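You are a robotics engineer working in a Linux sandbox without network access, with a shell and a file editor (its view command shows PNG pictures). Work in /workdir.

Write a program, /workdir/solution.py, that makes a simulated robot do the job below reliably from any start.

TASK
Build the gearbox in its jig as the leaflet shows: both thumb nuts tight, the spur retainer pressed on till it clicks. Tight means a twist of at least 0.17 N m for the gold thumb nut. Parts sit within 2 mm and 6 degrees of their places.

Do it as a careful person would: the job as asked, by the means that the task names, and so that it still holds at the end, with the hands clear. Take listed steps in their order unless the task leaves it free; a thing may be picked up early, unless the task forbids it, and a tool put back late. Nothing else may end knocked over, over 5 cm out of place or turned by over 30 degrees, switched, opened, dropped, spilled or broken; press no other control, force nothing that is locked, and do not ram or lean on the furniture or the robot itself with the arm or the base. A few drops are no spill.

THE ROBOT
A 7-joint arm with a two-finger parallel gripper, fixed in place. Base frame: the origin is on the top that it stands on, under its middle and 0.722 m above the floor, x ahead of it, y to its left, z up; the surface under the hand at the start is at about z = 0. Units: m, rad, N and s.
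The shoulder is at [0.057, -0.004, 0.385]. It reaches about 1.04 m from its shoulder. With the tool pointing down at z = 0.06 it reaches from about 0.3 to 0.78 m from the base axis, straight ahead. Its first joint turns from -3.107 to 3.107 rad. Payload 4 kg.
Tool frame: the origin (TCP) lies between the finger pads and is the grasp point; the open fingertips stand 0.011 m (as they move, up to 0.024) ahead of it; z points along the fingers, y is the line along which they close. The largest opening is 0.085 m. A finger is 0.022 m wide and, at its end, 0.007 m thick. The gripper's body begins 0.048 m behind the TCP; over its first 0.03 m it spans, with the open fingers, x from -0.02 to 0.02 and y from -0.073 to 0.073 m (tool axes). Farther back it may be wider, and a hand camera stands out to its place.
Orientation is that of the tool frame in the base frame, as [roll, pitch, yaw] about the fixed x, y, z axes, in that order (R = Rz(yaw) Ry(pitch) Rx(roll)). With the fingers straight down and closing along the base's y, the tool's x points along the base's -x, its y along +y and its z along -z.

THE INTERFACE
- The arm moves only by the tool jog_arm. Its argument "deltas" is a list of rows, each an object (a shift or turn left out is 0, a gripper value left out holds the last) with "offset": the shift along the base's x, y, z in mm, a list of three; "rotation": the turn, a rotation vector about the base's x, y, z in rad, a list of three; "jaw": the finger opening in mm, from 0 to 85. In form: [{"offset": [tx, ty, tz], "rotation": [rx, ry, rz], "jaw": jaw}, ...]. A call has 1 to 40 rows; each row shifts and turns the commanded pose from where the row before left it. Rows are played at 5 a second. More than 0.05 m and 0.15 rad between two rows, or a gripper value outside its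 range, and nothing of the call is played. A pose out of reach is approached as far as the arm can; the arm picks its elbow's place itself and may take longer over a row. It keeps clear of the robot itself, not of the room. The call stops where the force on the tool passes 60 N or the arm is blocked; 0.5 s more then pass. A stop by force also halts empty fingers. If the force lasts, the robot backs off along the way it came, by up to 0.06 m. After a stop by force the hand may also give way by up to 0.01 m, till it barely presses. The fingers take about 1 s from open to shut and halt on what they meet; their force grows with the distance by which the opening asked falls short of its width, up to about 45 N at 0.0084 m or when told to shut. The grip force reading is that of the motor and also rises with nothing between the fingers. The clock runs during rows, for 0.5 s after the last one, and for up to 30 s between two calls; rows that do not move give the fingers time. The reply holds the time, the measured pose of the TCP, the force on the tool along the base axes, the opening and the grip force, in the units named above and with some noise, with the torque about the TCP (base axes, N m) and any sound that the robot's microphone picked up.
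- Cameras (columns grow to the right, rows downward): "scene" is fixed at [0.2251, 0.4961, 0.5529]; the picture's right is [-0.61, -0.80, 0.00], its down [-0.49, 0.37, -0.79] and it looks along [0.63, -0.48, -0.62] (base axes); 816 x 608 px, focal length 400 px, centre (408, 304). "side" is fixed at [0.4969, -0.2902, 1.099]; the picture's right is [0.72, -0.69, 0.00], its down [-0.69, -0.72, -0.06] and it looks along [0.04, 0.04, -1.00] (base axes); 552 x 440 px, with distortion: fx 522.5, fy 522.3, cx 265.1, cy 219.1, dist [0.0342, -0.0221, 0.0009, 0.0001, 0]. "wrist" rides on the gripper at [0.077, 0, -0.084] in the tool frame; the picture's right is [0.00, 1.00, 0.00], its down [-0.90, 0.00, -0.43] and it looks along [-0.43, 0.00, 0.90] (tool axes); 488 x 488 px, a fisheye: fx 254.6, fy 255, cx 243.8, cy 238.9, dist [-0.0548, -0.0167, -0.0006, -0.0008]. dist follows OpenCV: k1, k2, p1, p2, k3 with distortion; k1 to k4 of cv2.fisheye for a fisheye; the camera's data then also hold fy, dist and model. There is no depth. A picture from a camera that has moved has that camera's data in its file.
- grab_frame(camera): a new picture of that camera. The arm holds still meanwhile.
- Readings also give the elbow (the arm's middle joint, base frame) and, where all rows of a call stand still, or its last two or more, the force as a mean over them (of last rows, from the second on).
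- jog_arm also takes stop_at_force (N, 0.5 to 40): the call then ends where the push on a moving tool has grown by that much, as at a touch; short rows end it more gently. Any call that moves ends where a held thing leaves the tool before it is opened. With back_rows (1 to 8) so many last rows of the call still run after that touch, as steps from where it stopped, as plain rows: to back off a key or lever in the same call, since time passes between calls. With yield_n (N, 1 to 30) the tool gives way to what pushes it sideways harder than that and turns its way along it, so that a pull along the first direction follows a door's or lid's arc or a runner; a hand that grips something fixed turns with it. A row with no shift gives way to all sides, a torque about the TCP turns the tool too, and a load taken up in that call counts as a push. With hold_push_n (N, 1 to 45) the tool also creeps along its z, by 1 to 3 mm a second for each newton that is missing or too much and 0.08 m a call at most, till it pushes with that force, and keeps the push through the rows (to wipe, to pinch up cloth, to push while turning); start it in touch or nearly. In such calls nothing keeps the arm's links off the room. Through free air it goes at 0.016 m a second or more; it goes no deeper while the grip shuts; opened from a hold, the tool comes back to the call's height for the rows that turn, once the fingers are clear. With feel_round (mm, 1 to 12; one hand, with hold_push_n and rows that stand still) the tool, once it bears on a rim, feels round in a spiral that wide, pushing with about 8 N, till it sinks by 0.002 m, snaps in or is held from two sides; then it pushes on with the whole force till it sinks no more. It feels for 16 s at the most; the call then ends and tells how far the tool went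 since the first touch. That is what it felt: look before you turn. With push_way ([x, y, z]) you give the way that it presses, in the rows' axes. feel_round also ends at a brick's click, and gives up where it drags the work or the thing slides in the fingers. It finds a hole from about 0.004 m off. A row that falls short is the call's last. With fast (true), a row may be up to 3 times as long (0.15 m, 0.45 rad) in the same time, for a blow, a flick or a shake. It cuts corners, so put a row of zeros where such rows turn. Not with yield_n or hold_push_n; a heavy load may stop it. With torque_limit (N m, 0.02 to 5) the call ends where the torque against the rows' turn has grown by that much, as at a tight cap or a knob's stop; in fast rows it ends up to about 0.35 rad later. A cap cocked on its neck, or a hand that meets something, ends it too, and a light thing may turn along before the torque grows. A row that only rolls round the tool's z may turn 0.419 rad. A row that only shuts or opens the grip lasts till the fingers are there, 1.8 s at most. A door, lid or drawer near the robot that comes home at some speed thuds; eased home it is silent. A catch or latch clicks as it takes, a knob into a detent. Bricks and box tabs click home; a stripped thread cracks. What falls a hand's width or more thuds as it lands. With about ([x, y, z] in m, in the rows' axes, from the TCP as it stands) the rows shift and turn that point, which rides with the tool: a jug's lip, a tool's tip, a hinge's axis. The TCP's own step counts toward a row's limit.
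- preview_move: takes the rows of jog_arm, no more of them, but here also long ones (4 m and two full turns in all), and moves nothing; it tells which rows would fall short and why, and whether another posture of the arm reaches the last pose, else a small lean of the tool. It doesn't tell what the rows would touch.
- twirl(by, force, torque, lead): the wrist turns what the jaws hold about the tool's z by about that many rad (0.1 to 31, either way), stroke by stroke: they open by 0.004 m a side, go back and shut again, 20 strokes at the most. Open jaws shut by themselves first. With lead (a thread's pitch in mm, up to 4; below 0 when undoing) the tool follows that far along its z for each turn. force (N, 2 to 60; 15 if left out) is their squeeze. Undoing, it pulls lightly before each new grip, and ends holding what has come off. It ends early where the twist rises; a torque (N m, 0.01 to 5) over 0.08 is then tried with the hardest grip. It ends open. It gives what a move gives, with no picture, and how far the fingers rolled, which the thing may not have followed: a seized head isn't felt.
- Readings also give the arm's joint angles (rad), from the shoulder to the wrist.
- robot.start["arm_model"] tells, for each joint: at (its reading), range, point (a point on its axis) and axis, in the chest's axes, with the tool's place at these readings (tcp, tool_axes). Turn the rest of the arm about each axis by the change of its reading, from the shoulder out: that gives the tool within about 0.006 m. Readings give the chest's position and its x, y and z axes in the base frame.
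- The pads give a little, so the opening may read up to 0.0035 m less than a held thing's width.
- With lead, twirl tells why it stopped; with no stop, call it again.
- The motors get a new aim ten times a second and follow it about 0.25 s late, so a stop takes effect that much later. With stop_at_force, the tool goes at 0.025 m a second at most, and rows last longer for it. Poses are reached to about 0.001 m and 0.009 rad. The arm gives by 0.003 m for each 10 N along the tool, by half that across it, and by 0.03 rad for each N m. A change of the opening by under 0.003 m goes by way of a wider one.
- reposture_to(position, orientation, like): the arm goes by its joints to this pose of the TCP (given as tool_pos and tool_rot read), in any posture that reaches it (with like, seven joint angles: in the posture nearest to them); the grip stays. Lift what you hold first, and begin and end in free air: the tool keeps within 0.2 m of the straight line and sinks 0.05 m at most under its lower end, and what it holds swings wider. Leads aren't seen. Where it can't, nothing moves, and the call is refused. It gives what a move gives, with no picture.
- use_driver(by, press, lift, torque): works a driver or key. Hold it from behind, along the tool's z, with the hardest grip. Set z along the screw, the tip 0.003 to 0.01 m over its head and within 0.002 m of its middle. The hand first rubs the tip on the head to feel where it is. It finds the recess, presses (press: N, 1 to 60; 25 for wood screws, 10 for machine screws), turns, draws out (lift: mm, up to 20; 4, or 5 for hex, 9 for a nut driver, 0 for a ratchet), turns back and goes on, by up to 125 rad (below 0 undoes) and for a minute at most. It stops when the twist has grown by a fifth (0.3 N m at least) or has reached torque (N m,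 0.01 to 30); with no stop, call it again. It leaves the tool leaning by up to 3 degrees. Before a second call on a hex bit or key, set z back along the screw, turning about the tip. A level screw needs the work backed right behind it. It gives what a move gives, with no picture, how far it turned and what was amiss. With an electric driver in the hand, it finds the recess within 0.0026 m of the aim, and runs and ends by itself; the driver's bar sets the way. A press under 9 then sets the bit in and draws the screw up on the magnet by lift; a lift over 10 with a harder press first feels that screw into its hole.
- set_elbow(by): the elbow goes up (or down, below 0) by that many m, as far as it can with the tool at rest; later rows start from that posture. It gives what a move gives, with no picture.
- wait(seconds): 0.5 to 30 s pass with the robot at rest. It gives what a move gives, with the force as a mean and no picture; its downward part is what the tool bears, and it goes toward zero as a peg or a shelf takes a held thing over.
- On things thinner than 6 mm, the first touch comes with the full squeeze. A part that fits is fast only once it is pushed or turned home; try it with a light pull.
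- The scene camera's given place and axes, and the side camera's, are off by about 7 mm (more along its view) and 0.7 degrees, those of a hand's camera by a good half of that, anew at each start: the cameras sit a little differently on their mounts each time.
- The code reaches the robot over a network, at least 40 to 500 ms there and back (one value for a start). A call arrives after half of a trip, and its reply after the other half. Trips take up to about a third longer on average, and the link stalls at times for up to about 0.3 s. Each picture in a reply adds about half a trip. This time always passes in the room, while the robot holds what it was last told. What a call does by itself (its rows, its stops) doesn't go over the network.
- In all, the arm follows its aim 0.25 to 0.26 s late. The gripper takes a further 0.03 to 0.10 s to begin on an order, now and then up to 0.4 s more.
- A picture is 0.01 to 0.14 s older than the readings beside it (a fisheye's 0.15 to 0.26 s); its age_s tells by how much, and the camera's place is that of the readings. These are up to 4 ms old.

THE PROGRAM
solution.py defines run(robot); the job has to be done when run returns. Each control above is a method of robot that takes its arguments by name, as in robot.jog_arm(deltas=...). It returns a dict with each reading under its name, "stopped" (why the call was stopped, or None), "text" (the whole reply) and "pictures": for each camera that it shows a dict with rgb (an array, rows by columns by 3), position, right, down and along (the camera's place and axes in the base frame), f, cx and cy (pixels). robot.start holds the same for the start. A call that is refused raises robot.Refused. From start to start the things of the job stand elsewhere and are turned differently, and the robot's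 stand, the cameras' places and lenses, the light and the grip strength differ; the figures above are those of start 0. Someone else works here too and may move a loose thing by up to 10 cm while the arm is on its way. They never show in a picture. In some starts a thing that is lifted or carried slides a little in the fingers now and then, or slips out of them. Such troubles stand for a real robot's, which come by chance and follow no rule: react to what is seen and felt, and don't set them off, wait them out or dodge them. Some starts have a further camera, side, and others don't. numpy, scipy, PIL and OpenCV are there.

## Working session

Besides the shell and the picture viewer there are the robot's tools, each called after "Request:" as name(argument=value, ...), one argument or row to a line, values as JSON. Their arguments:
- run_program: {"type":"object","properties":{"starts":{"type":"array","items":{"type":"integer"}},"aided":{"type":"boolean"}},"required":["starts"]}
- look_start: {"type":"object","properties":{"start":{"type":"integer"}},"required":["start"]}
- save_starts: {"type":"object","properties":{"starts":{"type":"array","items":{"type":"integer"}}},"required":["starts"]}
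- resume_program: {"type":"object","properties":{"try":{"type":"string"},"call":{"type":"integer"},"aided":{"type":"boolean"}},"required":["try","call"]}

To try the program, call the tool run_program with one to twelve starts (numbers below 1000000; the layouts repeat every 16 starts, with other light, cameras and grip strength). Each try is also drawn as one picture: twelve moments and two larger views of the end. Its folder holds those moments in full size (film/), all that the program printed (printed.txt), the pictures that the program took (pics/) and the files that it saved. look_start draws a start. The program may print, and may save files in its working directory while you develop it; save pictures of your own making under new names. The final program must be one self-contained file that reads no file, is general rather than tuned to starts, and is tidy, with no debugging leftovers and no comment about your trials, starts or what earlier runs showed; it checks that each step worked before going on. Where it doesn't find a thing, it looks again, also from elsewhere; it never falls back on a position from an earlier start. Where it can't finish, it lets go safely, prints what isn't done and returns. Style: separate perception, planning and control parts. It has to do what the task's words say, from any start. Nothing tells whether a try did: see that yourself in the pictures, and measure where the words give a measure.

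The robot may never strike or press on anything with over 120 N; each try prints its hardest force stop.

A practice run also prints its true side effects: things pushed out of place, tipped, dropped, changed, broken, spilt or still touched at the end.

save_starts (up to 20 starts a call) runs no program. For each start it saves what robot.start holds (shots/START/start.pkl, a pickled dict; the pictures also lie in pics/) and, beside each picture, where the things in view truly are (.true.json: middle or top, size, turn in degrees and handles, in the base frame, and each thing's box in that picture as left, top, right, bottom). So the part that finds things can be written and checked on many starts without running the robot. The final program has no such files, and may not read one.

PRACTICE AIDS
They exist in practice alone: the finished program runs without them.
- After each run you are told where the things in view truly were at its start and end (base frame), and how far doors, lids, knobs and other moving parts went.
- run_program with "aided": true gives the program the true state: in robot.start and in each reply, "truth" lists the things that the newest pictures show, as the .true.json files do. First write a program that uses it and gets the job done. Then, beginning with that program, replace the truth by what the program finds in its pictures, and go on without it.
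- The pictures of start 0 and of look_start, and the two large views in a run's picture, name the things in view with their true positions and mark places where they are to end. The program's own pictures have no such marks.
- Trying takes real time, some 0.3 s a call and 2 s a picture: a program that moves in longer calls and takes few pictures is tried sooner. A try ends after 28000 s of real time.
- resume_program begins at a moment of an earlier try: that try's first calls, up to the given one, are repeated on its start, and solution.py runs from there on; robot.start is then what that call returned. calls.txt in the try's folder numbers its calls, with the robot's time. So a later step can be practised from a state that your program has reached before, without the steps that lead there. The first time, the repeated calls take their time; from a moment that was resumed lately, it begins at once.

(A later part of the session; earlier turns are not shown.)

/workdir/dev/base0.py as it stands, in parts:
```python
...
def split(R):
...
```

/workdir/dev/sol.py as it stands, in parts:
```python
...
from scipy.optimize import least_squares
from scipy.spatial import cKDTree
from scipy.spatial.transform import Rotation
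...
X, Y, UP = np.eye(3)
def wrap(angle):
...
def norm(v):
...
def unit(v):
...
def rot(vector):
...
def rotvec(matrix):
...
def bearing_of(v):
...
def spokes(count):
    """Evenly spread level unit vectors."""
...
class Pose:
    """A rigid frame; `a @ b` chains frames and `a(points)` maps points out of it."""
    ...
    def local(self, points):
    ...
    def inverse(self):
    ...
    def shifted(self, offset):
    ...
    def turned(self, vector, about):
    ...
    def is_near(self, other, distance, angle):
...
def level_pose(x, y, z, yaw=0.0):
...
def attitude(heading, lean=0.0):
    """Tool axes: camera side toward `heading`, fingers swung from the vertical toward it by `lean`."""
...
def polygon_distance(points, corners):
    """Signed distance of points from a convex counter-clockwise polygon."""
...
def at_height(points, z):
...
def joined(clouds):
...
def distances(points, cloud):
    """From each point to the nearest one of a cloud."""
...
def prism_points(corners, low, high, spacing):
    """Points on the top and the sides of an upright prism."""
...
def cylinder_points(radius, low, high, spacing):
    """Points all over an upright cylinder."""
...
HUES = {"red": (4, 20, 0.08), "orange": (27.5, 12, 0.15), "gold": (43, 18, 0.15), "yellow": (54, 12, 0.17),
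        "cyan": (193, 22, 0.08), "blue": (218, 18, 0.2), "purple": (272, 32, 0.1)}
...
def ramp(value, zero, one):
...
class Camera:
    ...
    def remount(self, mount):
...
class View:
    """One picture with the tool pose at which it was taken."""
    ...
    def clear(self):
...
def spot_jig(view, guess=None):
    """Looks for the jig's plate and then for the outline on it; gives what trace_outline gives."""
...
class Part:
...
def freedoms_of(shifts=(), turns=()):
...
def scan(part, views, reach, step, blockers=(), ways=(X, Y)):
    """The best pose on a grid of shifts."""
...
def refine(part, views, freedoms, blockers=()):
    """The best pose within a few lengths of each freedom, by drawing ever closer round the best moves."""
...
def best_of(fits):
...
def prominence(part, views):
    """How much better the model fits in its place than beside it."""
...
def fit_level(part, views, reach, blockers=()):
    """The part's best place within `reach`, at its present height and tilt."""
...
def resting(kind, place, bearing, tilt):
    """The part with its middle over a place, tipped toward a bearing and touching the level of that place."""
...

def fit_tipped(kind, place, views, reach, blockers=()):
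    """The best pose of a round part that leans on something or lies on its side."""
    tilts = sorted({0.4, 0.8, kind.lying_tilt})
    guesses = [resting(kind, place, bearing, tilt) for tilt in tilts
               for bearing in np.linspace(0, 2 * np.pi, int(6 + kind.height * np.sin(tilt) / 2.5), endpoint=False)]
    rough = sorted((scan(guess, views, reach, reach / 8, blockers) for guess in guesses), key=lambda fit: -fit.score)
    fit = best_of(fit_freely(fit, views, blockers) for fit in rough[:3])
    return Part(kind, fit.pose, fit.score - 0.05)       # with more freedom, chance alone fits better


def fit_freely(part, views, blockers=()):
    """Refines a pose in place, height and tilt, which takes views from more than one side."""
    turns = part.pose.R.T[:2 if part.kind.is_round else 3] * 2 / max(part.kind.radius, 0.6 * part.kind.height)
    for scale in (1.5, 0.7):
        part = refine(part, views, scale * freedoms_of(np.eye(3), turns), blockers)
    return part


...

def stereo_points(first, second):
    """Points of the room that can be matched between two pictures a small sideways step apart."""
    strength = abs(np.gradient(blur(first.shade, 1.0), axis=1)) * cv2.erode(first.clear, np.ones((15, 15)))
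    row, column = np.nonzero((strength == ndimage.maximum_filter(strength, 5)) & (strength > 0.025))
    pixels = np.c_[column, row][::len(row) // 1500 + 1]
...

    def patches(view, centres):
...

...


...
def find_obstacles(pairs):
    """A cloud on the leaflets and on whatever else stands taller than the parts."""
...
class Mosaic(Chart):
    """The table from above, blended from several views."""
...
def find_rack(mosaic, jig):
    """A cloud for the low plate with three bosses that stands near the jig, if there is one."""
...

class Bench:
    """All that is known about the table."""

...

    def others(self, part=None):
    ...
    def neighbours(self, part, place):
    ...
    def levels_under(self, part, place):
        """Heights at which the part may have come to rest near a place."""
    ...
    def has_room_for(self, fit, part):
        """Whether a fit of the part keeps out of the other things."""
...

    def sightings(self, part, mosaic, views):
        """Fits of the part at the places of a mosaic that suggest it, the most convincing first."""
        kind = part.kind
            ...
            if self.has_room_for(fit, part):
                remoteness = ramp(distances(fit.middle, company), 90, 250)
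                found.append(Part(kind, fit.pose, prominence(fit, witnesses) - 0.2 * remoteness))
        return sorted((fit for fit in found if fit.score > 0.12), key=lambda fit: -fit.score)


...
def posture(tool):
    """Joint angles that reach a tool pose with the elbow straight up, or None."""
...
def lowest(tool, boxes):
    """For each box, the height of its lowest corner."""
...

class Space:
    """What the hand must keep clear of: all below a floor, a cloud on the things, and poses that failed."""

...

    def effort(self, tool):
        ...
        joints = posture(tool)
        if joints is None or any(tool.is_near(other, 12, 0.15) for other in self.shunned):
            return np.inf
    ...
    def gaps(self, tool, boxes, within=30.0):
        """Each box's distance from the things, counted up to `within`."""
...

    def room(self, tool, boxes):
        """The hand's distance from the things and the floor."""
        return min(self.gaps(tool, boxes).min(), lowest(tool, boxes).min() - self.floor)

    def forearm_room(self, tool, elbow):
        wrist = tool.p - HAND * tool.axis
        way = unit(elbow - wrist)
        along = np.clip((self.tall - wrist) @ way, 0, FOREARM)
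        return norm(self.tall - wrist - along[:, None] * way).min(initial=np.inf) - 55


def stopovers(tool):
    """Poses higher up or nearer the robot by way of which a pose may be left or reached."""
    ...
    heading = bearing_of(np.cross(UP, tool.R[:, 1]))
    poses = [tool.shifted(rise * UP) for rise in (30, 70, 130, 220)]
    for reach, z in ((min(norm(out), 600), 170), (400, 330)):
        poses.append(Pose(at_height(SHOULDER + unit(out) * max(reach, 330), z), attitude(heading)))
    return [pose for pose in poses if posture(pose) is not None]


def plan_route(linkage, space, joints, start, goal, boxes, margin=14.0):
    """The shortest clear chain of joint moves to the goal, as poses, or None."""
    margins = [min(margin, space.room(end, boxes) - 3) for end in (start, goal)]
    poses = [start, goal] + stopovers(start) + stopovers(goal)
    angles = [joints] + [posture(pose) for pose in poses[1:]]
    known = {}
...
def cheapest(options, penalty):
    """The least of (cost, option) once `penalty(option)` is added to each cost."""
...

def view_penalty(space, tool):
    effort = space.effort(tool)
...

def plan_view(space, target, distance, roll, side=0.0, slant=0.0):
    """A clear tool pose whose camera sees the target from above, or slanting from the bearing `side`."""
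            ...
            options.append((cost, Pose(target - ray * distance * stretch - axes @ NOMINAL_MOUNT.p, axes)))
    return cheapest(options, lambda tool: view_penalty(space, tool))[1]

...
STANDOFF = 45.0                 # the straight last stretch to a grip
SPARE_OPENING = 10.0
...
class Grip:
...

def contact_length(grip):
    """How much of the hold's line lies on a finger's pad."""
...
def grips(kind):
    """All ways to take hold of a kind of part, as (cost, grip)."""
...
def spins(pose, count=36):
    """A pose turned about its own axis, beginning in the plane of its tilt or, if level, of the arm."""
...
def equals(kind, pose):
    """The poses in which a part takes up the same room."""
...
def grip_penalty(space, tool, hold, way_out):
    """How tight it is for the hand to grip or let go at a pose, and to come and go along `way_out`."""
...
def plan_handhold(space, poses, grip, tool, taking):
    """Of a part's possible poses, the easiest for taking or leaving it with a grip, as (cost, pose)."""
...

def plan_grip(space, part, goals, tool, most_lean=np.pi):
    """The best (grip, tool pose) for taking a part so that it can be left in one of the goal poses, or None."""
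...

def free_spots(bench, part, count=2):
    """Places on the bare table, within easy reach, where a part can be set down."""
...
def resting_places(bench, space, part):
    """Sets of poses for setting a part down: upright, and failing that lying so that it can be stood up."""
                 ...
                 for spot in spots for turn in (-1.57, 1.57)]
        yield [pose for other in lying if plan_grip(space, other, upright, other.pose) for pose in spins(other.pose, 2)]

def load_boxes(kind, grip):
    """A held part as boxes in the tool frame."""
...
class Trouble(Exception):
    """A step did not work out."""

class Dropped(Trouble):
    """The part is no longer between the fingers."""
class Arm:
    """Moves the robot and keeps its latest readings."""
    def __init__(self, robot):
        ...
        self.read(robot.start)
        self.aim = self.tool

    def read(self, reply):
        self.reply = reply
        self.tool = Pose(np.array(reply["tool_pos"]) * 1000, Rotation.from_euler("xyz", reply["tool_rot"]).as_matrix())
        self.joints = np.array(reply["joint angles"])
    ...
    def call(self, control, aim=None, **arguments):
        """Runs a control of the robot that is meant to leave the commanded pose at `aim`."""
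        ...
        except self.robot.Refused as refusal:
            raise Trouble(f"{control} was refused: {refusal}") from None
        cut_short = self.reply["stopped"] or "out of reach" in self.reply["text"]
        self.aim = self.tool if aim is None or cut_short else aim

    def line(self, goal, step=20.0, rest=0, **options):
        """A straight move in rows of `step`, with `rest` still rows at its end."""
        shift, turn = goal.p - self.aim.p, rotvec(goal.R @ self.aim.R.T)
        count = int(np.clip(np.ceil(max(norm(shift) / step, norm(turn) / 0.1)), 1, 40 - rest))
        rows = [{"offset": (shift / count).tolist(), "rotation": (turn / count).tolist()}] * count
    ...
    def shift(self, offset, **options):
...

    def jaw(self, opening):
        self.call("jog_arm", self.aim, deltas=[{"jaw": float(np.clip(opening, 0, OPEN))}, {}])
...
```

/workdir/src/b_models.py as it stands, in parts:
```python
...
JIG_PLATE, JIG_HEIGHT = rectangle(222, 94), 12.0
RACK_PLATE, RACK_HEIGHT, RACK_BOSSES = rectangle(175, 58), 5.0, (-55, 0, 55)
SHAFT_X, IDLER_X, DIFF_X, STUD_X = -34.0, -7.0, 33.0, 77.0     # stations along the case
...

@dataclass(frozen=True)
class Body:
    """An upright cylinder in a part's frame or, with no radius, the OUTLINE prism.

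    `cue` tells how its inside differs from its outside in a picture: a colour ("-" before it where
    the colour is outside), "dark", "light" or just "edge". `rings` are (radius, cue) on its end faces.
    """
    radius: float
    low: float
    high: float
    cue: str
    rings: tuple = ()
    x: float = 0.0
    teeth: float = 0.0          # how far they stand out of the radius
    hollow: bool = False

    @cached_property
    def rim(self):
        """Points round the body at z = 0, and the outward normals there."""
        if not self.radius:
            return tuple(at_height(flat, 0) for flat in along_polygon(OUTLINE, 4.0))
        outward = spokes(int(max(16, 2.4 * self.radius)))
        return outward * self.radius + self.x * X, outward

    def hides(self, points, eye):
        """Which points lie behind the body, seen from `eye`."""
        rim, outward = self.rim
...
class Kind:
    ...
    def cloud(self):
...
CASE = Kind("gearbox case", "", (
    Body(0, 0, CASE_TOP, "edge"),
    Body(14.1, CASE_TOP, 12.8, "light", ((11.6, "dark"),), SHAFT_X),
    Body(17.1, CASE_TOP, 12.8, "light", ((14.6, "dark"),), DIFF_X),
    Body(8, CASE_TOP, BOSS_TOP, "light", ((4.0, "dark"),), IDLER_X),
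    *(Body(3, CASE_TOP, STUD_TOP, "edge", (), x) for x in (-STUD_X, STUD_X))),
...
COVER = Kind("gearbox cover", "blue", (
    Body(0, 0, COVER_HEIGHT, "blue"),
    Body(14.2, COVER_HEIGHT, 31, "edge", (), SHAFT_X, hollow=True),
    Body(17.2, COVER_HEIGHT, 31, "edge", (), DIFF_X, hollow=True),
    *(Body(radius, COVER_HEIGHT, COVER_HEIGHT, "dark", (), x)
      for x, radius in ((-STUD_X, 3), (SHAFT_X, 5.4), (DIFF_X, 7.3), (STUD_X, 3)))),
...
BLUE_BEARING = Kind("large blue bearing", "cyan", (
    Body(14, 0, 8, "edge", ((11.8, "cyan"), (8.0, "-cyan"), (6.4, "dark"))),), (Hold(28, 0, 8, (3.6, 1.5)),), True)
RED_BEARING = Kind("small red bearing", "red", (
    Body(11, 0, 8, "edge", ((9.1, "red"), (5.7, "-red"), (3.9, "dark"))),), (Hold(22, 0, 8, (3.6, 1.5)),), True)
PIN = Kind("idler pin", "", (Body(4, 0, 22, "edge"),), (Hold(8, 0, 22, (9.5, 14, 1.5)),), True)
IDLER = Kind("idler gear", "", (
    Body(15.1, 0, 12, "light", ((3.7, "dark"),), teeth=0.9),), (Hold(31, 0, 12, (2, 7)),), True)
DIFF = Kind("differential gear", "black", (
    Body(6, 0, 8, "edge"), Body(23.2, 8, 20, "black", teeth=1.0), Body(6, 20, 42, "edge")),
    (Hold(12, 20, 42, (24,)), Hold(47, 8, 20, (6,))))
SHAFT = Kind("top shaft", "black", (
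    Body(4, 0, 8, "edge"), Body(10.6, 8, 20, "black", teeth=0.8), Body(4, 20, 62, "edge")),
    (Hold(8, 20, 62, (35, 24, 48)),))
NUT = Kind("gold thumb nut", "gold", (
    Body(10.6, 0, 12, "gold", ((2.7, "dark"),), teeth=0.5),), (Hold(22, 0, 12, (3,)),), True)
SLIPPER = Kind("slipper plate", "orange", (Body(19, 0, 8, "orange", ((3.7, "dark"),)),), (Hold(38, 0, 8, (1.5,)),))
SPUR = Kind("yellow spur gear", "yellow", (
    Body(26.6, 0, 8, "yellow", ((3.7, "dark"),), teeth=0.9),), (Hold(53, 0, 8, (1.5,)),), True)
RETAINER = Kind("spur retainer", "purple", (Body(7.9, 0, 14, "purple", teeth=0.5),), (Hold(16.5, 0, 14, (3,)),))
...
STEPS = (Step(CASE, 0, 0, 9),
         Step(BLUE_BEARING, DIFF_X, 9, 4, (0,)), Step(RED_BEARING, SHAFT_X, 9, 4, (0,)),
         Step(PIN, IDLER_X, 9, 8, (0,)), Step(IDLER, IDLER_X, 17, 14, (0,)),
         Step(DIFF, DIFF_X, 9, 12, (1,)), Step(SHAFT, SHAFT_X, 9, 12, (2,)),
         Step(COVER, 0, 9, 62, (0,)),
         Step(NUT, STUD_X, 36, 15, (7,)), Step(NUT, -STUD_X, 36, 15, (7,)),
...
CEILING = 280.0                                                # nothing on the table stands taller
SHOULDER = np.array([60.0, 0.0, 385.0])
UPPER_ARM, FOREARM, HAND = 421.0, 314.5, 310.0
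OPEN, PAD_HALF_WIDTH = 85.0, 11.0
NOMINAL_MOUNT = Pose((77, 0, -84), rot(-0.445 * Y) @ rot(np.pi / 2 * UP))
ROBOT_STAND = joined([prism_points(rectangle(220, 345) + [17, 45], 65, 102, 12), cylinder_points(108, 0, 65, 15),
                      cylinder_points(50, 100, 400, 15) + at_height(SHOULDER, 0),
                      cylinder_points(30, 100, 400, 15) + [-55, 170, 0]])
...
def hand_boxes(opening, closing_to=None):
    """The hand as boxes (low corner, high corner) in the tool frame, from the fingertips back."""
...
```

```bash
cd /workdir && python3 - <<'E'
p='src/m_plan.py'; s=open(p).read()
s=s.replace('''class Space:''','''def segment_gap(points, start, end):
    """The distance from a line segment to the nearest of the points."""
    way = unit(end - start)
    along = np.clip((points - start) @ way, 0, norm(end - start))
    return norm(points - start - along[:, None] * way).min(initial=np.inf)


class Space:''')
a=s.index('    def room('); b=s.index('def stopovers(')
s=s[:a]+'''    def room(self, tool, boxes):
        """The hand's distance from the things, or half that from the floor."""
        return min(self.gaps(tool, boxes).min(), (lowest(tool, boxes).min() - self.floor) / 2)

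    def forearm_room(self, tool, elbow):
        return segment_gap(self.tall, tool.p - HAND * tool.axis, elbow) - 55


'''+s[b:]
a=s.index('def view_penalty('); b=s.index('def plan_view(')
s=s[:a]+'''def view_penalty(space, tool, target):
    effort = space.effort(tool)
    if effort == np.inf or space.room(tool, hand_boxes(OPEN, 20)) < 12:
        return np.inf
    return effort + 3 * (segment_gap(joined([space.tall, ROBOT_STAND]), tool(NOMINAL_MOUNT.p), target) < 15)


'''+s[b:]
s=s.replace("view_penalty(space, tool))[1]","view_penalty(space, tool, target))[1]")
s=s.replace('''    poses = [tool.shifted(rise * UP) for rise in (30, 70, 130, 220)]
''','''    poses = [tool.shifted(rise * UP) for rise in (30, 70, 130, 220)] + [tool.shifted(-90 * tool.axis)]
''')
s=s.replace('''    poses = [start, goal] + stopovers(start) + stopovers(goal)
''','''    poses = [start, goal] + [pose for pose in stopovers(start) + stopovers(goal)[::-1]
                             if space.effort(pose) < np.inf and space.room(pose, boxes) >= margin]
''').replace("    return [pose for pose in poses if posture(pose) is not None]\n","    return poses\n")
s=s.replace("tool.is_near(other, 12, 0.15)","tool.is_near(other, 60, 0.25)")
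open(p,'w').write(s)

p='src/n_grasp.py'; s=open(p).read()
a=s.index('def plan_grip('); b=s.index('def free_spots(')
s=s[:a]+'''@dataclass(frozen=True)
class Transfer:
    grip: Grip
    source: Pose                # of the part
    goal: Pose


def plan_transfer(space, part, goals, tool, most_lean=np.pi):
    """The best way to take a part so that it can be left in one of the goal poses, or None."""
    sources, transfers = equals(part.kind, part.pose), {}
    if part.kind.reversible and part.pose.tilt > 1:
        sources += spins(part.pose @ Pose(part.kind.height * UP, rot(np.pi * X)))

    def penalty(grip):
        taking, source = plan_handhold(space, sources, grip, tool, True)
        if source is None:
            return np.inf
        leaving, goal = plan_handhold(space, goals, grip, source @ grip.pose, False)
        transfers[grip] = Transfer(grip, source, goal)
        return 0.4 * (taking + leaving)

    options = [option for option in grips(part.kind) if goals and option[1].lean <= most_lean]
    return transfers.get(cheapest(options, penalty)[1])


'''+s[b:]
s=s.replace('''        yield [pose for other in lying if plan_grip(space, other, upright, other.pose) for pose in spins(other.pose, 2)]''','''        yield [pose for other in lying if plan_transfer(space, other, upright, other.pose)
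               for pose in spins(other.pose, 2)]''')
s=s.replace('''def contact_length(grip):''','''def closed_grip(hold, pose):
    """The grip once the pads, closing from a tool pose in the part's frame, have centred and squared the part."""
    pose = pose.turned(np.cross(pose.R[:, 1], unit(at_height(pose.R[:, 1], 0))), pose(Grip(hold, pose).pinch))
    return Grip(hold, pose.shifted(pose.local(hold.x * X)[1] * pose.R[:, 1]))


def contact_length(grip):''')
s+='''def place_of(bench, step, host):
    """Where a step's part belongs, going by the part of an earlier step or, with None, by the jig."""
    base = bench.jig if host is None else bench.built[host].pose
    on_axis = host is not None and STEPS[host].kind.is_round
    return level_pose(*(base.p if on_axis else base(step.x * X))[:2], JIG_HEIGHT + step.z, base.yaw)


'''
open(p,'w').write(s)

p='src/e_fit.py'; s=open(p).read()
a=s.index('def fit_tipped('); b=s.index('def fit_freely(')
s=s[:a]+'''def fit_tipped(kind, place, views, reach, blockers=()):
    """The best pose of a round part that leans on something or lies on its side."""
    def rough(tilts):
        guesses = [resting(kind, place, bearing_of(way), tilt) for tilt in tilts
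                   for way in spokes(int(6 + kind.height * np.sin(tilt) / 2.5))]
        return sorted((scan(guess, views, reach, reach / 8, blockers) for guess in guesses),
                      key=lambda fit: -fit.score)[:3]

    swivel = freedoms_of([X, Y], [3 / max(kind.radius, kind.height) * UP])
    lying = best_of(refine(refine(fit, views, 1.5 * swivel, blockers), views, swivel, blockers)
                    for fit in rough([kind.lying_tilt]))
    leaning = best_of(fit_freely(fit, views, blockers) for fit in rough([0.4, 0.8]))
    lying.score, leaning.score = lying.score - 0.02, leaning.score - 0.06   # with more freedom, chance fits better
    return best_of([lying, leaning])


'''+s[b:]
s+='''def fit_held(part, view, pinch):
    """The pose of a part between the fingers, which may have slid across the pads or swung about `pinch`."""
    across, closing, along = view.tool.R.T

    def swing(turn):
        return np.r_[np.cross(turn, part.middle - pinch), turn]

    freedoms = [*freedoms_of([across]), *([] if part.kind.is_round else [swing(0.015 * part.pose.axis)])]
    steady = refine(part, [view], 0.7 * np.array(freedoms))
    freedoms += [*freedoms_of([along]), swing(2 / max(part.kind.radius, 0.6 * part.kind.height) * closing)]
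    slid = refine(refine(part, [view], 2.5 * np.array(freedoms)), [view], np.array(freedoms))
    return slid if slid.score > 1.15 * steady.score + 0.02 else steady


'''
open(p,'w').write(s)

p='src/g_survey.py'; s=open(p).read()
s=s.replace('''class Bench:''','''def find_bare_table(mosaic, things):
    """Points of plain table within the ring of the things that stand on it."""
    plain = ndimage.minimum_filter((abs(mosaic.image - 1) < 0.35).all(-1) & (abs(mosaic.detail[..., 0]) < 0.15), 25)
    points = mosaic.xy[::6, ::6][plain[::6, ::6]]
    return at_height(points[polygon_distance(points, things[ConvexHull(things[:, :2]).vertices, :2]) < -25], 0)


class Bench:''')
s=s.replace('''    def sightings(self, part, mosaic, views):
        """Fits of the part at the places of a mosaic that suggest it, the most convincing first."""''','''    def best_fit(self, part, guess, views, reach):
        """The part's best pose near a guess, standing or not; a score of 0 where there is no room for it."""
        kind, place = part.kind, guess.middle
        blockers = self.neighbours(part, place)
        levels = self.levels_under(part, place) if part.disturbed else [0]
        fits = [fit_level(Part(kind, level_pose(*place[:2], z, guess.pose.yaw)), views, reach, blockers)
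                for z in levels]
        if best_of(fits).score < CERTAIN or guess.pose.tilt > 0.05:
            if kind.is_round:
                fits += [fit_tipped(kind, at_height(place, z), views, reach + 4, blockers) for z in levels[:3]]
            else:
                free = fit_freely(fit_freely(best_of(fits), views, blockers), views, blockers)
                fits.append(Part(kind, free.pose, free.score - 0.06))
        return best_of(Part(kind, fit.pose, fit.score * self.has_room_for(fit, part)) for fit in fits)

    def sightings(self, part, mosaic, views):
        """Fits of the part at the places of a mosaic that suggest it, the most convincing first."""''')
s=s.replace('''                remoteness = ramp(distances(fit.middle, company), 90, 250)
                found.append(Part(kind, fit.pose, prominence(fit, witnesses) - 0.2 * remoteness))''','''                remoteness = ramp(distances(fit.middle, company), 90, 250) * (kind.colour not in HUES)
                found.append(Part(kind, fit.pose, prominence(fit, witnesses) * (1 - 0.5 * remoteness)))''')
s=s.replace('''

def stereo_points(''','''
LIKELY, CERTAIN = 0.27, 0.4     # scores of a fit


def stereo_points(''',1)
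open(p,'w').write(s)
p='src/a_head.py'; s=open(p).read(); s=s.replace('import cKDTree','import ConvexHull, cKDTree'); open(p,'w').write(s)

p='src/p_arm.py'; s=open(p).read()
s=s.replace('''class Dropped(Trouble):''','''class Unreachable(Trouble):
    """The arm can't get to a pose."""


class Dropped(Trouble):''')
s=s.replace('''        self.aim = self.tool

    def read''','''        self.aim = self.tool
        self.held_width = 0.0
        self.shunned = []       # poses that did not work out

    def read''')
s=s.replace('raise Trouble(f"{control} was refused','raise Unreachable(f"{control} was refused')
s=s.replace('''else aim

    def line''','''else aim
        if self.held_width and ("left the tool" in self.reply["text"] or self.opening < self.held_width / 2):
            self.held_width = 0.0
            raise Dropped("it slipped out of the fingers")

    def line''')
a=s.index('    def jaw(')
s=s[:a]+'''    def steer(self, goal, **options):
        """A straight move that makes up for the joints' present lag."""
        self.line(Pose(goal.p + self.aim.p - self.tool.p, goal.R @ self.tool.R.T @ self.aim.R), **options)

    def creep(self, goal, tolerance=0.45):
        """Closes in on a pose in shrinking steps; False if something is touched on the way."""
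        start = self.tool.p - goal.p
        for gap in [gap for gap in (8, 3, 1) if gap < norm(start)] + [0] * 3:
            self.steer(goal.shifted(gap * unit(start)), step=5, rest=1, stop_at_force=6)
            if self.reply["stopped"]:
                return False
            if self.tool.is_near(goal, tolerance, 0.008):
                break
        return True

    def touch(self, goal, force=5.0):
        """Goes slowly toward a pose until something is met."""
        self.steer(goal, step=2, stop_at_force=force)

    def press(self, force, seconds=2.0, **options):
        self.call("jog_arm", deltas=[{}] * round(5 * seconds), hold_push_n=force, push_way=[0, 0, -1], **options)

    def jaw(self, opening):
        self.held_width = 0.0
        if abs(opening - self.opening) > 1.5:
            self.call("jog_arm", self.aim, deltas=[{"jaw": float(np.clip(opening, 0, OPEN))}, {}])

    def grasp(self, width):
        """Shuts the fingers; True if they hold something of that width."""
        self.jaw(0)
        self.held_width = width if -4 < self.opening - width < 2.5 else 0.0
        return bool(self.held_width)

    def swing(self, goal):
        """A move by the joints that ends with the elbow up."""
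        try:
            self.call("reposture_to", goal, position=(goal.p / 1000).tolist(), like=posture(goal).tolist(),
                      orientation=Rotation.from_matrix(goal.R).as_euler("xyz").tolist())
        except Unreachable:
            self.shunned.append(goal)
            raise
        if not self.tool.is_near(goal, 15, 0.1):
            self.shunned.append(goal)
            raise Trouble("the arm was held up on its way")

    def travel(self, goal, space, load=()):
        """Goes to a pose by a route that keeps the hand and its load clear."""
        boxes = np.array([*hand_boxes(self.opening), *load])
        route = posture(goal) is not None and plan_route(self.linkage, space, self.joints, self.tool, goal, boxes)
        if not route:
            self.shunned.append(goal)
            raise Unreachable("there is no clear way for the arm")
        for pose in route:
            self.swing(pose)

    def look(self):
        self.call("wait", self.aim, seconds=0.5)
        rgb = self.robot.grab_frame(camera="wrist")["pictures"]["wrist"]["rgb"]
        return View(self.camera, np.ascontiguousarray(rgb), self.tool, self.opening)


'''
open(p,'w').write(s)
E
cat > src/r_scout.py <<'E'
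# ======================================================================================
# Control: looking round
# ======================================================================================

SEARCH_ORDER = (COVER, SPUR, SLIPPER, BLUE_BEARING, RED_BEARING, RETAINER, NUT, DIFF, SHAFT, CASE, IDLER, PIN)
HIGH_SURVEY = ((0, 110), (270, 110), (270, -130), (0, -130), (-270, -130), (-270, 110))     # in the jig's frame
LOW_SURVEY = [(x * side, y) for y, side in ((140, 1), (-30, -1), (-200, 1)) for x in (-330, -110, 110, 330)]


class Scout:
    """Takes the hand camera to where it can see, and keeps the bench up to date."""

    def __init__(self, arm, bench):
        self.arm, self.bench = arm, bench
        self.floor = CEILING - 10       # the hand stays over what isn't mapped yet
        self.overview = []

    def space(self, without=None):
        return Space(self.bench.cloud(without), self.floor, self.arm.shunned)

    def view_from(self, pose):
        """The picture from a tool pose in a list, which is empty if the arm can't go there."""
        try:
            self.arm.travel(pose, self.space())
        except Unreachable:
            return []
        return [self.arm.look()]

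    def view(self, target, distance, side=0.0, slant=0.0):
        for _ in range(5):
            pose = plan_view(self.space(), target, distance, self.arm.joints[6], side, slant)
            if pose is None:
                break
            if views := self.view_from(pose):
                return views
        return []

    def map_bench(self):
        """Finds the jig, the tall things and the parts, and calibrates the camera."""
        bench = self.bench
        self.arm.line(Pose(at_height(self.arm.aim.p, 335), self.arm.aim.R), step=30)
        bench.jig = self.find_jig()
        pairs = self.stereo_survey()
        bench.obstacles, self.floor = find_obstacles(pairs), 50.0
        self.overview = [first for first, _ in pairs] + self.calibrate()
        bench.obstacles = find_obstacles(pairs)
        self.take_stock()
        self.floor = 0.0

    def find_jig(self):
        share, _, jig = spot_jig(self.arm.look())
        ahead = bearing_of(self.arm.tool.p - SHOULDER)
        bearings = sorted(np.radians([-80, -48, -16, 16, 48, 80]), key=lambda bearing: abs(bearing - ahead))
        for reach, bearing in itertools.product((400, 540), bearings):
            if share > 0.7:
                break
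            place = at_height(SHOULDER + rot(bearing * UP) @ X * reach, 335)
            for view in self.view_from(Pose(place, attitude(bearing, 0.2))):
                share, jig = max((share, jig), spot_jig(view)[::2], key=lambda found: found[0])
        if share < 0.45:
            raise Trouble("the jig was not found")
        return jig

    def stereo_survey(self):
        pairs = []
        for x, y in HIGH_SURVEY:
            for first in self.view(self.bench.jig([x, y, -JIG_HEIGHT]), 410):
                aside = first.tool.R[:, 1]
                self.arm.shift(aside * np.copysign(40, aside @ (first.tool.p - SHOULDER)))
                pairs.append((first, self.arm.look()))
        return pairs

    def calibrate(self):
        """Fits the camera's mount to pictures of the jig's outline from several sides, and gives those pictures."""
        jig, traces = self.bench.jig, []
        for skew in (0.0, 0.7):
            for turn, height, side in ((-1.6, 180, 60), (-1.6, 85, 0), (0, 85, -30), (0, 180, -60),
                                       (1.6, 85, 30), (1.6, 180, 0)):
                axes = attitude(bearing_of(jig.p - SHOULDER) + turn + skew)
                pose = Pose(jig.p + height * UP + axes @ [-55, side, 0], axes)
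                if self.space().room(pose, hand_boxes(OPEN)) > 12:
                    for view in self.view_from(pose):
                        share, pixels, _ = spot_jig(view, jig)
                        traces += [(view, pixels)] * bool(share > 0.4)
            if len(traces) >= 5:
                mount, jig, misfit = calibrate(self.arm.camera, traces, jig)
                if misfit < 0.3:
                    self.arm.camera.remount(mount)
                    self.bench.jig = jig
                    return [view for view, _ in traces]
        raise Trouble("the camera could not be calibrated on the jig")

    def take_stock(self):
        bench, doubtful = self.bench, []
        mosaic = Mosaic(self.overview, bench.obstacles, bench.jig.p, 540)
        bench.fixtures = joined([bench.jig(JIG_CLOUD), find_rack(mosaic, bench.jig)])
        for part in sorted(bench.parts, key=lambda part: SEARCH_ORDER.index(part.kind)):
            for sighting in bench.sightings(part, mosaic, self.overview)[:1]:
                part.pose, part.score = sighting.pose, sighting.score
            if part.score < LIKELY or part.pose.tilt > 0.05 or part.kind is PIN:
                doubtful.append(part)
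        for part in doubtful:
            self.search(part, thorough=False)
        things = joined([bench.fixtures, at_height(ROBOT_STAND / 3, 0), *(part.cloud for part in bench.others())])
        bench.bare_table = find_bare_table(mosaic, things)

    def inspect(self, part, guess):
        """Looks at a place from two or three sides; True if the part is there, which then has its pose."""
        target, distance = guess.middle, 130 + 0.8 * part.kind.radius
        inward = bearing_of(SHOULDER - target)
        part.pose = guess.pose
        views = self.view(target, distance)
        for side in (inward + 0.9, inward - 1.2):
            views += self.view(target, distance, side, 0.6)
            if len(views) < 2:
                continue
            fit = self.bench.best_fit(part, guess, views, 10)
            if fit.score > CERTAIN or fit.score < 0.15:
                break
        if len(views) < 2 or min(fit.score, prominence(fit, views) + 0.05) < LIKELY:
            part.pose, part.score = None, 0.0
            return False
        part.pose, part.score = fit.pose, fit.score
        return True

    def sweeps(self, near, thorough):
        """Ever more pictures of the table: sets of views with the middle and half the size of what they cover."""
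        jig = self.bench.jig
        if near is not None and thorough:
            yield self.view(near, 280) + self.view(near, 260, bearing_of(SHOULDER - near) + 1.2, 0.5), near, 240
        yield self.overview, jig.p, 540
        for distance, slant in ((250, 0.0), (300, 0.45))[:1 + thorough]:
            self.overview = [view for x, y in LOW_SURVEY
                             for view in self.view(jig([x, y, -JIG_HEIGHT]), distance, jig.yaw - 1.5, slant)]
            yield self.overview, jig.p, 540

    def search(self, part, thorough=True):
        """Looks for a part where it was last, then round there, then all over the table; True if found."""
        tried = [] if part.pose is None else [part.middle]
        if tried and self.inspect(part, Part(part.kind, part.pose)):
            return True
        for views, middle, half in self.sweeps(tried[0] if tried else None, thorough):
            if not views:
                continue
            sightings = self.bench.sightings(part, Mosaic(views, self.bench.obstacles, middle, half), views)
            for guess in [fit for fit in sightings if all(norm(fit.middle - place) > 8 for place in tried)][:3]:
                tried.append(guess.middle)
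                if self.inspect(part, guess):
                    return True
        return False

    def refit(self, part, views, reach):
        """Measures a part anew near its place; False, and no change, if it isn't seen there."""
        fit = fit_level(part, views, reach, self.bench.neighbours(part, part.middle)) if views else Part(part.kind)
        if fit.score > LIKELY:
            part.pose, part.score = fit.pose, fit.score
        return fit.score > LIKELY

    def confirm(self, part):
        """Measures a part and its loose neighbours from where the hand is."""
        views = [self.arm.look()]
        for other in self.bench.neighbours(part, part.middle):
            if other not in self.bench.built:
                self.refit(other, views, 4)
        return self.refit(part, views, 6)


E
cat > src/t_fitter.py <<'E'
# ======================================================================================
# Control: handling the parts
# ======================================================================================

SEATED = 1.5                    # how far over its place a part may be felt to stop
NUT_TORQUE, NUT_PITCH, NUT_TRAVEL = 0.25, 1.0, 6.0


class Fitter:
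    """Fetches the parts and builds them in."""

    def __init__(self, arm, bench, scout):
        self.arm, self.bench, self.scout = arm, bench, scout
        self.part = self.grip = None    # what is in the hand

    @property
    def held_pose(self):
        return self.arm.tool @ self.grip.pose.inverse()

    def build_in(self, step):
        """Does one step of the leaflet, trying again where something goes wrong."""
        self.arm.shunned.clear()
        patience = 8.0
        while patience > 0:
            part = self.choose(step.kind)
            try:
                self.measure_hosts(step)
                transfer, direct = self.fetch(part, step)
                if direct:
                    self.seat(step, transfer.goal)
                    self.bench.built.append(part)
                    return
                self.set_down([transfer.goal])
                patience -= 0.5
            except Trouble as trouble:
                print(f"{step.kind.name}: {trouble}")
                patience -= 0.3 if isinstance(trouble, Unreachable) else 1
                self.empty_hand()
        raise Trouble(f"the {step.kind.name} could not be built in")

    def choose(self, kind):
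        """The nearest loose part of a kind, searched for if need be."""
        loose = [part for part in self.bench.parts if part.kind is kind and part not in self.bench.built]
        loose.sort(key=lambda part: (not part.disturbed,
                                     np.inf if part.pose is None else norm(part.middle - self.bench.jig.p)))
        if loose[0].score < LIKELY and not self.scout.search(loose[0]):
            raise Trouble(f"the {kind.name} was not found")
        return loose[0]

    def measure_hosts(self, step):
        if step.hosts:
            place = place_of(self.bench, step, step.hosts[0]).p
            views = self.scout.view((place + self.bench.built[step.hosts[-1]].middle) / 2, 150)
            for host in step.hosts:
                self.scout.refit(self.bench.built[host], views, 4)

    def plan(self, part, step):
        """How to move a part: straight into its place if that works, else to where it is handier."""
        space, tool = self.scout.space(part), self.arm.tool
        if part.pose.tilt < 0.05:
            seats = equals(part.kind, place_of(self.bench, step, (None, *step.hosts)[-1]))
            if transfer := plan_transfer(space, part, seats, tool, 0.01 if part.kind is NUT else 0.72):
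                return transfer, True
        for goals in resting_places(self.bench, space, part):
            if transfer := plan_transfer(space, part, goals, tool):
                return transfer, False
        self.arm.shunned.clear()
        part.score = 0.0
        raise Trouble("there is no room to take hold of it")

    def fetch(self, part, step):
        """Picks a part up; gives the plan for it."""
        arm, scout = self.arm, self.scout
        for _ in range(4):
            transfer, direct = self.plan(part, step)
            hold, part.pose = transfer.grip.hold, transfer.source
            hand = part.pose @ transfer.grip.pose
            arm.jaw(hold.width + SPARE_OPENING)
            arm.travel(hand.shifted(-STANDOFF * hand.axis), scout.space())
            if not scout.confirm(part):
                part.score = 0.0
                raise Trouble("it is not where it was seen")
            hand = part.pose @ transfer.grip.pose
            if grip_penalty(scout.space(part), hand, hold, -hand.axis) < np.inf:
                self.take(part, hold, hand)
                return transfer, direct
        raise Trouble("it is too close to its neighbours")

    def take(self, part, hold, hand):
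        arm, standoff = self.arm, self.arm.aim
        reached = arm.creep(hand) or arm.tool.is_near(hand, 1.5, 0.05)
        if not (reached and arm.grasp(hold.width)):
            part.score, part.disturbed = 0.0, True
            arm.shunned += [] if reached else [hand]
            arm.jaw(hold.width + SPARE_OPENING)
            arm.line(standoff)
            raise Trouble("the fingers did not get hold of it" if reached else "the hand met something on the way")
        self.part, self.grip = part, closed_grip(hold, part.pose.inverse() @ arm.tool)
        space, boxes = self.scout.space(part), np.array([*hand_boxes(hold.width), *load_boxes(part.kind, self.grip)])
        ways = [way for way in (UP, -hand.axis) if posture(hand.shifted(STANDOFF * way)) is not None]
        way = max(ways, key=lambda way: min(space.gaps(hand.shifted(STANDOFF * way), boxes).min(), 10))
        arm.shift(STANDOFF * way, step=12)

    def carry(self, goal, height):
        """Brings the held part to a height over a pose, and measures how it sits in the fingers."""
        arm, part, grip = self.arm, self.part, self.grip
        arm.travel((goal @ grip.pose).shifted(height * UP), self.scout.space(part), load_boxes(part.kind, grip))
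        view = arm.look()
        fit = fit_held(Part(part.kind, self.held_pose), view, arm.tool(grip.pinch))
        if fit.score > LIKELY and (not part.kind.is_round or not fit.pose.is_near(self.held_pose, 1.0, 0.05)):
            self.grip = Grip(grip.hold, fit.pose.inverse() @ arm.tool)

    def let_go(self):
        arm = self.arm
        self.part.pose, width = self.held_pose, self.grip.hold.width
        self.part = self.grip = None
        arm.jaw(width + SPARE_OPENING - 2)
        arm.shift(STANDOFF * UP, step=12)

    def set_down(self, goals):
        """Leaves the held part on the table in one of the poses."""
        arm, part = self.arm, self.part
        goal = plan_handhold(self.scout.space(part), goals, self.grip, arm.tool, False)[1] or goals[0]
        self.carry(goal, 35)
        arm.touch((goal @ self.grip.pose).shifted(-8 * UP), 3)
        self.let_go()
        part.pose = Pose(at_height(part.pose.p, goal.p[2]), goal.R)

    def empty_hand(self):
        """After a trouble, sets down what is still held or notes where it fell."""
        for _ in range(4):
            if self.part is None or not self.arm.held_width:
                break
            try:
                self.set_down(next(resting_places(self.bench, self.scout.space(self.part), self.part)))
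            except Trouble as trouble:
                print(f"{self.part.kind.name}: {trouble}")
        if self.part is not None:
            part = self.part
            if self.arm.held_width:
                self.arm.touch(Pose(at_height(self.arm.tool.p, 0), self.arm.tool.R), 3)
            self.let_go()
            part.pose, part.score, part.disturbed = level_pose(*part.pose.p[:2], 0, part.pose.yaw), 0.0, True

    def seat(self, step, goal):
        """Puts the held part into its place, fastens it there and lets go."""
        arm, part = self.arm, self.part
        entry = goal.shifted(place_of(self.bench, step, (*step.hosts, None)[0]).p - goal.p + step.entry * UP)
        self.carry(entry, 20)
        hover = arm.aim
        arm.creep((entry @ self.grip.pose).shifted(3 * UP), 0.35)
        hand = goal @ self.grip.pose
        if not self.sink(hand, {NUT: NUT_TRAVEL, RETAINER: 4.0}.get(step.kind, 0.0)):
            arm.line(Pose(at_height(arm.aim.p, hover.p[2]), arm.aim.R), step=5)
            raise Trouble("it did not go into its place")
        if step.kind is NUT:
            self.tighten()
        elif step.kind is RETAINER:
            self.press_home(hand)
        self.let_go()
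        part.pose = level_pose(*part.pose.p[:2], goal.p[2], part.pose.yaw)
        self.scout.refit(part, [arm.look()], 3)

    def sink(self, hand, proud):
        """Lowers the part, feeling for the way in where it catches, till it stands at most `proud` of its place."""
        arm = self.arm

        def is_in():
            return arm.tool.p[2] - hand.p[2] < proud + SEATED

        arm.touch(hand.shifted(-3 * UP))
        for _ in range(3):
            if is_in():
                break
            caught_at = arm.tool.p[2]
            arm.press(12, feel_round=3)
            arm.shift(3 * UP)
            arm.touch(Pose(at_height(arm.tool.p, hand.p[2] - 3), arm.tool.R), 7)
            if arm.tool.p[2] > caught_at - 1:
                break
        return is_in()

    def tighten(self):
        arm = self.arm
        arm.held_width = 0.0
        for _ in range(5):
            arm.call("twirl", by=20, force=20, torque=NUT_TORQUE, lead=NUT_PITCH)
            if "rose to the torque" in arm.reply["text"]:
                return
        raise Trouble("it did not come tight")

    def press_home(self, hand):
        arm = self.arm
        for force in (15, 25, 35, 45):
            arm.press(force)
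            if "click" in arm.reply["text"]:
                break
        arm.shift(arm.force[2] / 3.3 * UP)


E
cat > src/x_job.py <<'E'
# ======================================================================================
# The job
# ======================================================================================


def run(robot):
    arm, bench = Arm(robot), Bench(step.kind for step in STEPS)
    scout = Scout(arm, bench)
    fitter = Fitter(arm, bench, scout)
    try:
        scout.map_bench()
        for step in STEPS:
            fitter.build_in(step)
        print("The gearbox is built.")
    except Trouble as trouble:
        missing = ", ".join(step.kind.name for step in STEPS[len(bench.built):])
        print(f"Stopped because {trouble}. Not built in: {missing}.")
    arm.shift(60 * UP)
E
python3 - <<'E'
p='/workdir/src/b_models.py'; s=open(p).read()
s=s.replace('''RACK_PLATE, RACK_HEIGHT''','''JIG_PINS = [(x, y * side, 0) for x, y in ((-91, 0), (-58, 17), (62, 24), (91, 0)) for side in (-1, 1)]
JIG_CLOUD = joined([prism_points(JIG_PLATE, -JIG_HEIGHT, 0, 4.5), *(cylinder_points(4, 0, 8, 4) + p for p in JIG_PINS)])
RACK_PLATE, RACK_HEIGHT''',1)
open(p,'w').write(s)
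E
cat > dev/hook.py <<'E'


# ---- dev hook ----
import pickle, time, sys, traceback, functools
np.set_printoptions(precision=1,suppress=True,linewidth=200)
cv2.setNumThreads(1)
class D: f=None; arm=None; truth=[]; n=0; bench=None; pk=None; fitter=None; last=None
def L(*a):
    if D.f is None: D.f=open('log.txt','w')
    print('%6.1f'%(D.arm.reply['t'] if D.arm else 0),*a,file=D.f,flush=True)
def PK(o):
    if D.pk is None: D.pk=open('shots.pkl','wb')
    pickle.dump(o,D.pk); D.pk.flush()
def err(part):
    if part.pose is None: return 'none'
    c=part.pose(part.kind.height/2*UP); T=[t for t in D.truth or [] if t['name']==part.kind.name and 'centre' in t]
    s='%s s%.2f at %s tilt %.0f'%(part.kind.name,part.score,c,np.degrees(part.pose.tilt))
    if not T: return s
    t=min(T,key=lambda t:norm(np.array(t['centre'])*1000-c))
    return s+' ERR %s ttilt %s'%(c-np.array(t['centre'])*1000,t['tilt'])+('' if part.kind.is_round else ' dyaw %.1f'%np.degrees(wrap(part.pose.yaw-np.radians(t['yaw']))))
def state():
    b=D.bench; f=D.fitter
    return dict(parts=[(p.kind.name,None if p.pose is None else (p.pose.p,p.pose.R),p.score,p.disturbed) for p in b.parts],built=[b.parts.index(p) for p in b.built],
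        held=None if f.part is None else (b.parts.index(f.part),f.part.kind.holds.index(f.grip.hold),f.grip.pose.p,f.grip.pose.R))
def around(cls,name,after=None,before=None):
    g=globals(); old=g[name] if cls is None else getattr(cls,name)
    def new(*a,**k):
        if before: before(*a,**k)
        r=old(*a,**k)
        if after: after(r,*a,**k)
        return r
    if cls is None: g[name]=new
    else: setattr(cls,name,new)
STD=('t:','tool_','force:','torque:','opening','grip_f','joint','elbow','chest','mean force')
class Spy:
    def __init__(s,r): s._r=r; s.start=r.start; s.Refused=r.Refused; s.calls=0
    def __getattr__(s,n):
        def f(**k):
            s.calls+=1
            try: r=getattr(s._r,n)(**k)
            except s._r.Refused as e: L('  REFUSED',n,k.get('position'),str(e)[:150]); raise
            if n=='grab_frame': D.truth=r.get('truth')
            else:
                x=[l for l in r['text'].split('\n') if l and not l.startswith(STD) and 'changed by as much' not in l]
                if x: L('  >>',n,' / '.join(x).replace('; the commanded pose is now the measured one','')[:260],'F',r['force'])
            return r
        return f
def _look(v,arm):
    tag='<'.join(f.name for f in traceback.extract_stack()[::-1] if f.name not in('new','_look','view_from','view','<listcomp>'))[:40]
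    PK(dict(n=D.n,png=cv2.imencode('.png',v.rgb)[1],tag=tag,p=v.tool.p,R=v.tool.R,opening=v.opening,truth=D.truth,t=arm.reply['t'],state=state(),call=arm.robot.calls)); v.n=D.n; D.n+=1
around(Arm,'look',_look)
def _init(r,f,arm,bench,scout): D.arm,D.bench,D.fitter=arm,bench,f; PK(dict(pic=arm.robot.start['pictures']['wrist'],start={k:v for k,v in arm.robot.start.items() if k!='pictures'}))
around(Fitter,'__init__',_init)
def _map(r,s):
    b=s.bench; m=s.arm.camera.mount; PK(dict(mount=(m.p,m.R),jig=(b.jig.p,b.jig.R),ob=b.obstacles,fx=b.fixtures,bare=b.bare_table)); L('mapped jig',b.jig.p,np.degrees(b.jig.yaw).round(1),'bare',len(b.bare_table),'cpu %.0f'%time.process_time())
around(Scout,'map_bench',_map); around(Scout,'take_stock',None,lambda s:_map(0,s))
around(Scout,'inspect',lambda r,s,p,g:L(' inspect #%d'%(D.n-1),p.kind.name,r,'guess',g.middle,'%.2f'%g.score,'|',err(D.last) if D.last else ''))
around(Bench,'best_fit',lambda r,*a:setattr(D,'last',r))
around(None,'fit_level',lambda r,*a:setattr(D,'lvl',r))
around(Scout,'refit',lambda r,s,p,v,reach,*a:L('  refit #%d'%(D.n-1),sys._getframe(2).f_code.co_name,r,err(D.lvl)) if reach!=4 or not r or p in s.bench.built else 0)
def _held(r,p,v,pinch): L('  held #%d'%v.n,'d',(r.pose.p-p.pose.p)@v.tool.R,np.degrees(rotvec(r.pose.R@p.pose.R.T)@v.tool.R),err(r),'| prior',err(p).split('ERR')[-1])
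around(None,'fit_held',_held)
around(Fitter,'build_in',None,lambda f,s:L('=====',STEPS.index(s),s.kind.name,'call',f.arm.robot.calls,'cpu %.0f'%time.process_time()))
around(Fitter,'plan',lambda r,f,p,s:L(' plan direct',r[1],'w',r[0].grip.hold.width,'lean %.0f'%np.degrees(r[0].grip.lean),'tip %.1f'%lowest(r[0].grip.pose,hand_boxes(r[0].grip.hold.width))[0],'q',posture(r[0].source@r[0].grip.pose)))
around(Arm,'creep',lambda r,a,g,*x:L('  creep',r,a.tool.p-g.p,'F',a.force))
around(Arm,'touch',lambda r,a,g,*x:L('  touch',a.tool.p-g.p,'F',a.force))
around(Arm,'press',lambda r,a,f,*x,**k:L('  press',f,k,a.tool.p,'F',a.force,'open %.1f'%a.opening))
around(Arm,'grasp',lambda r,a,w:L('  grasp',r,w,'%.1f'%a.opening,a.reply['grip_force'],'F',a.force))
_print=print
def print(*a,**k):
    _print(*a,**k)
    if 'file' not in k: L('!!',*a)
_run=run
def run(robot):
    try: _run(Spy(robot))
    except Exception: L(traceback.format_exc()); raise
    finally: L('end cpu %.0f'%time.process_time())
E
dev/build.sh dev/hook.py && python3 -m pyflakes dev/sol.py 2>&1 | head; python3 -c "import solution"
```

```text
python3.13: No module named pyflakes
```

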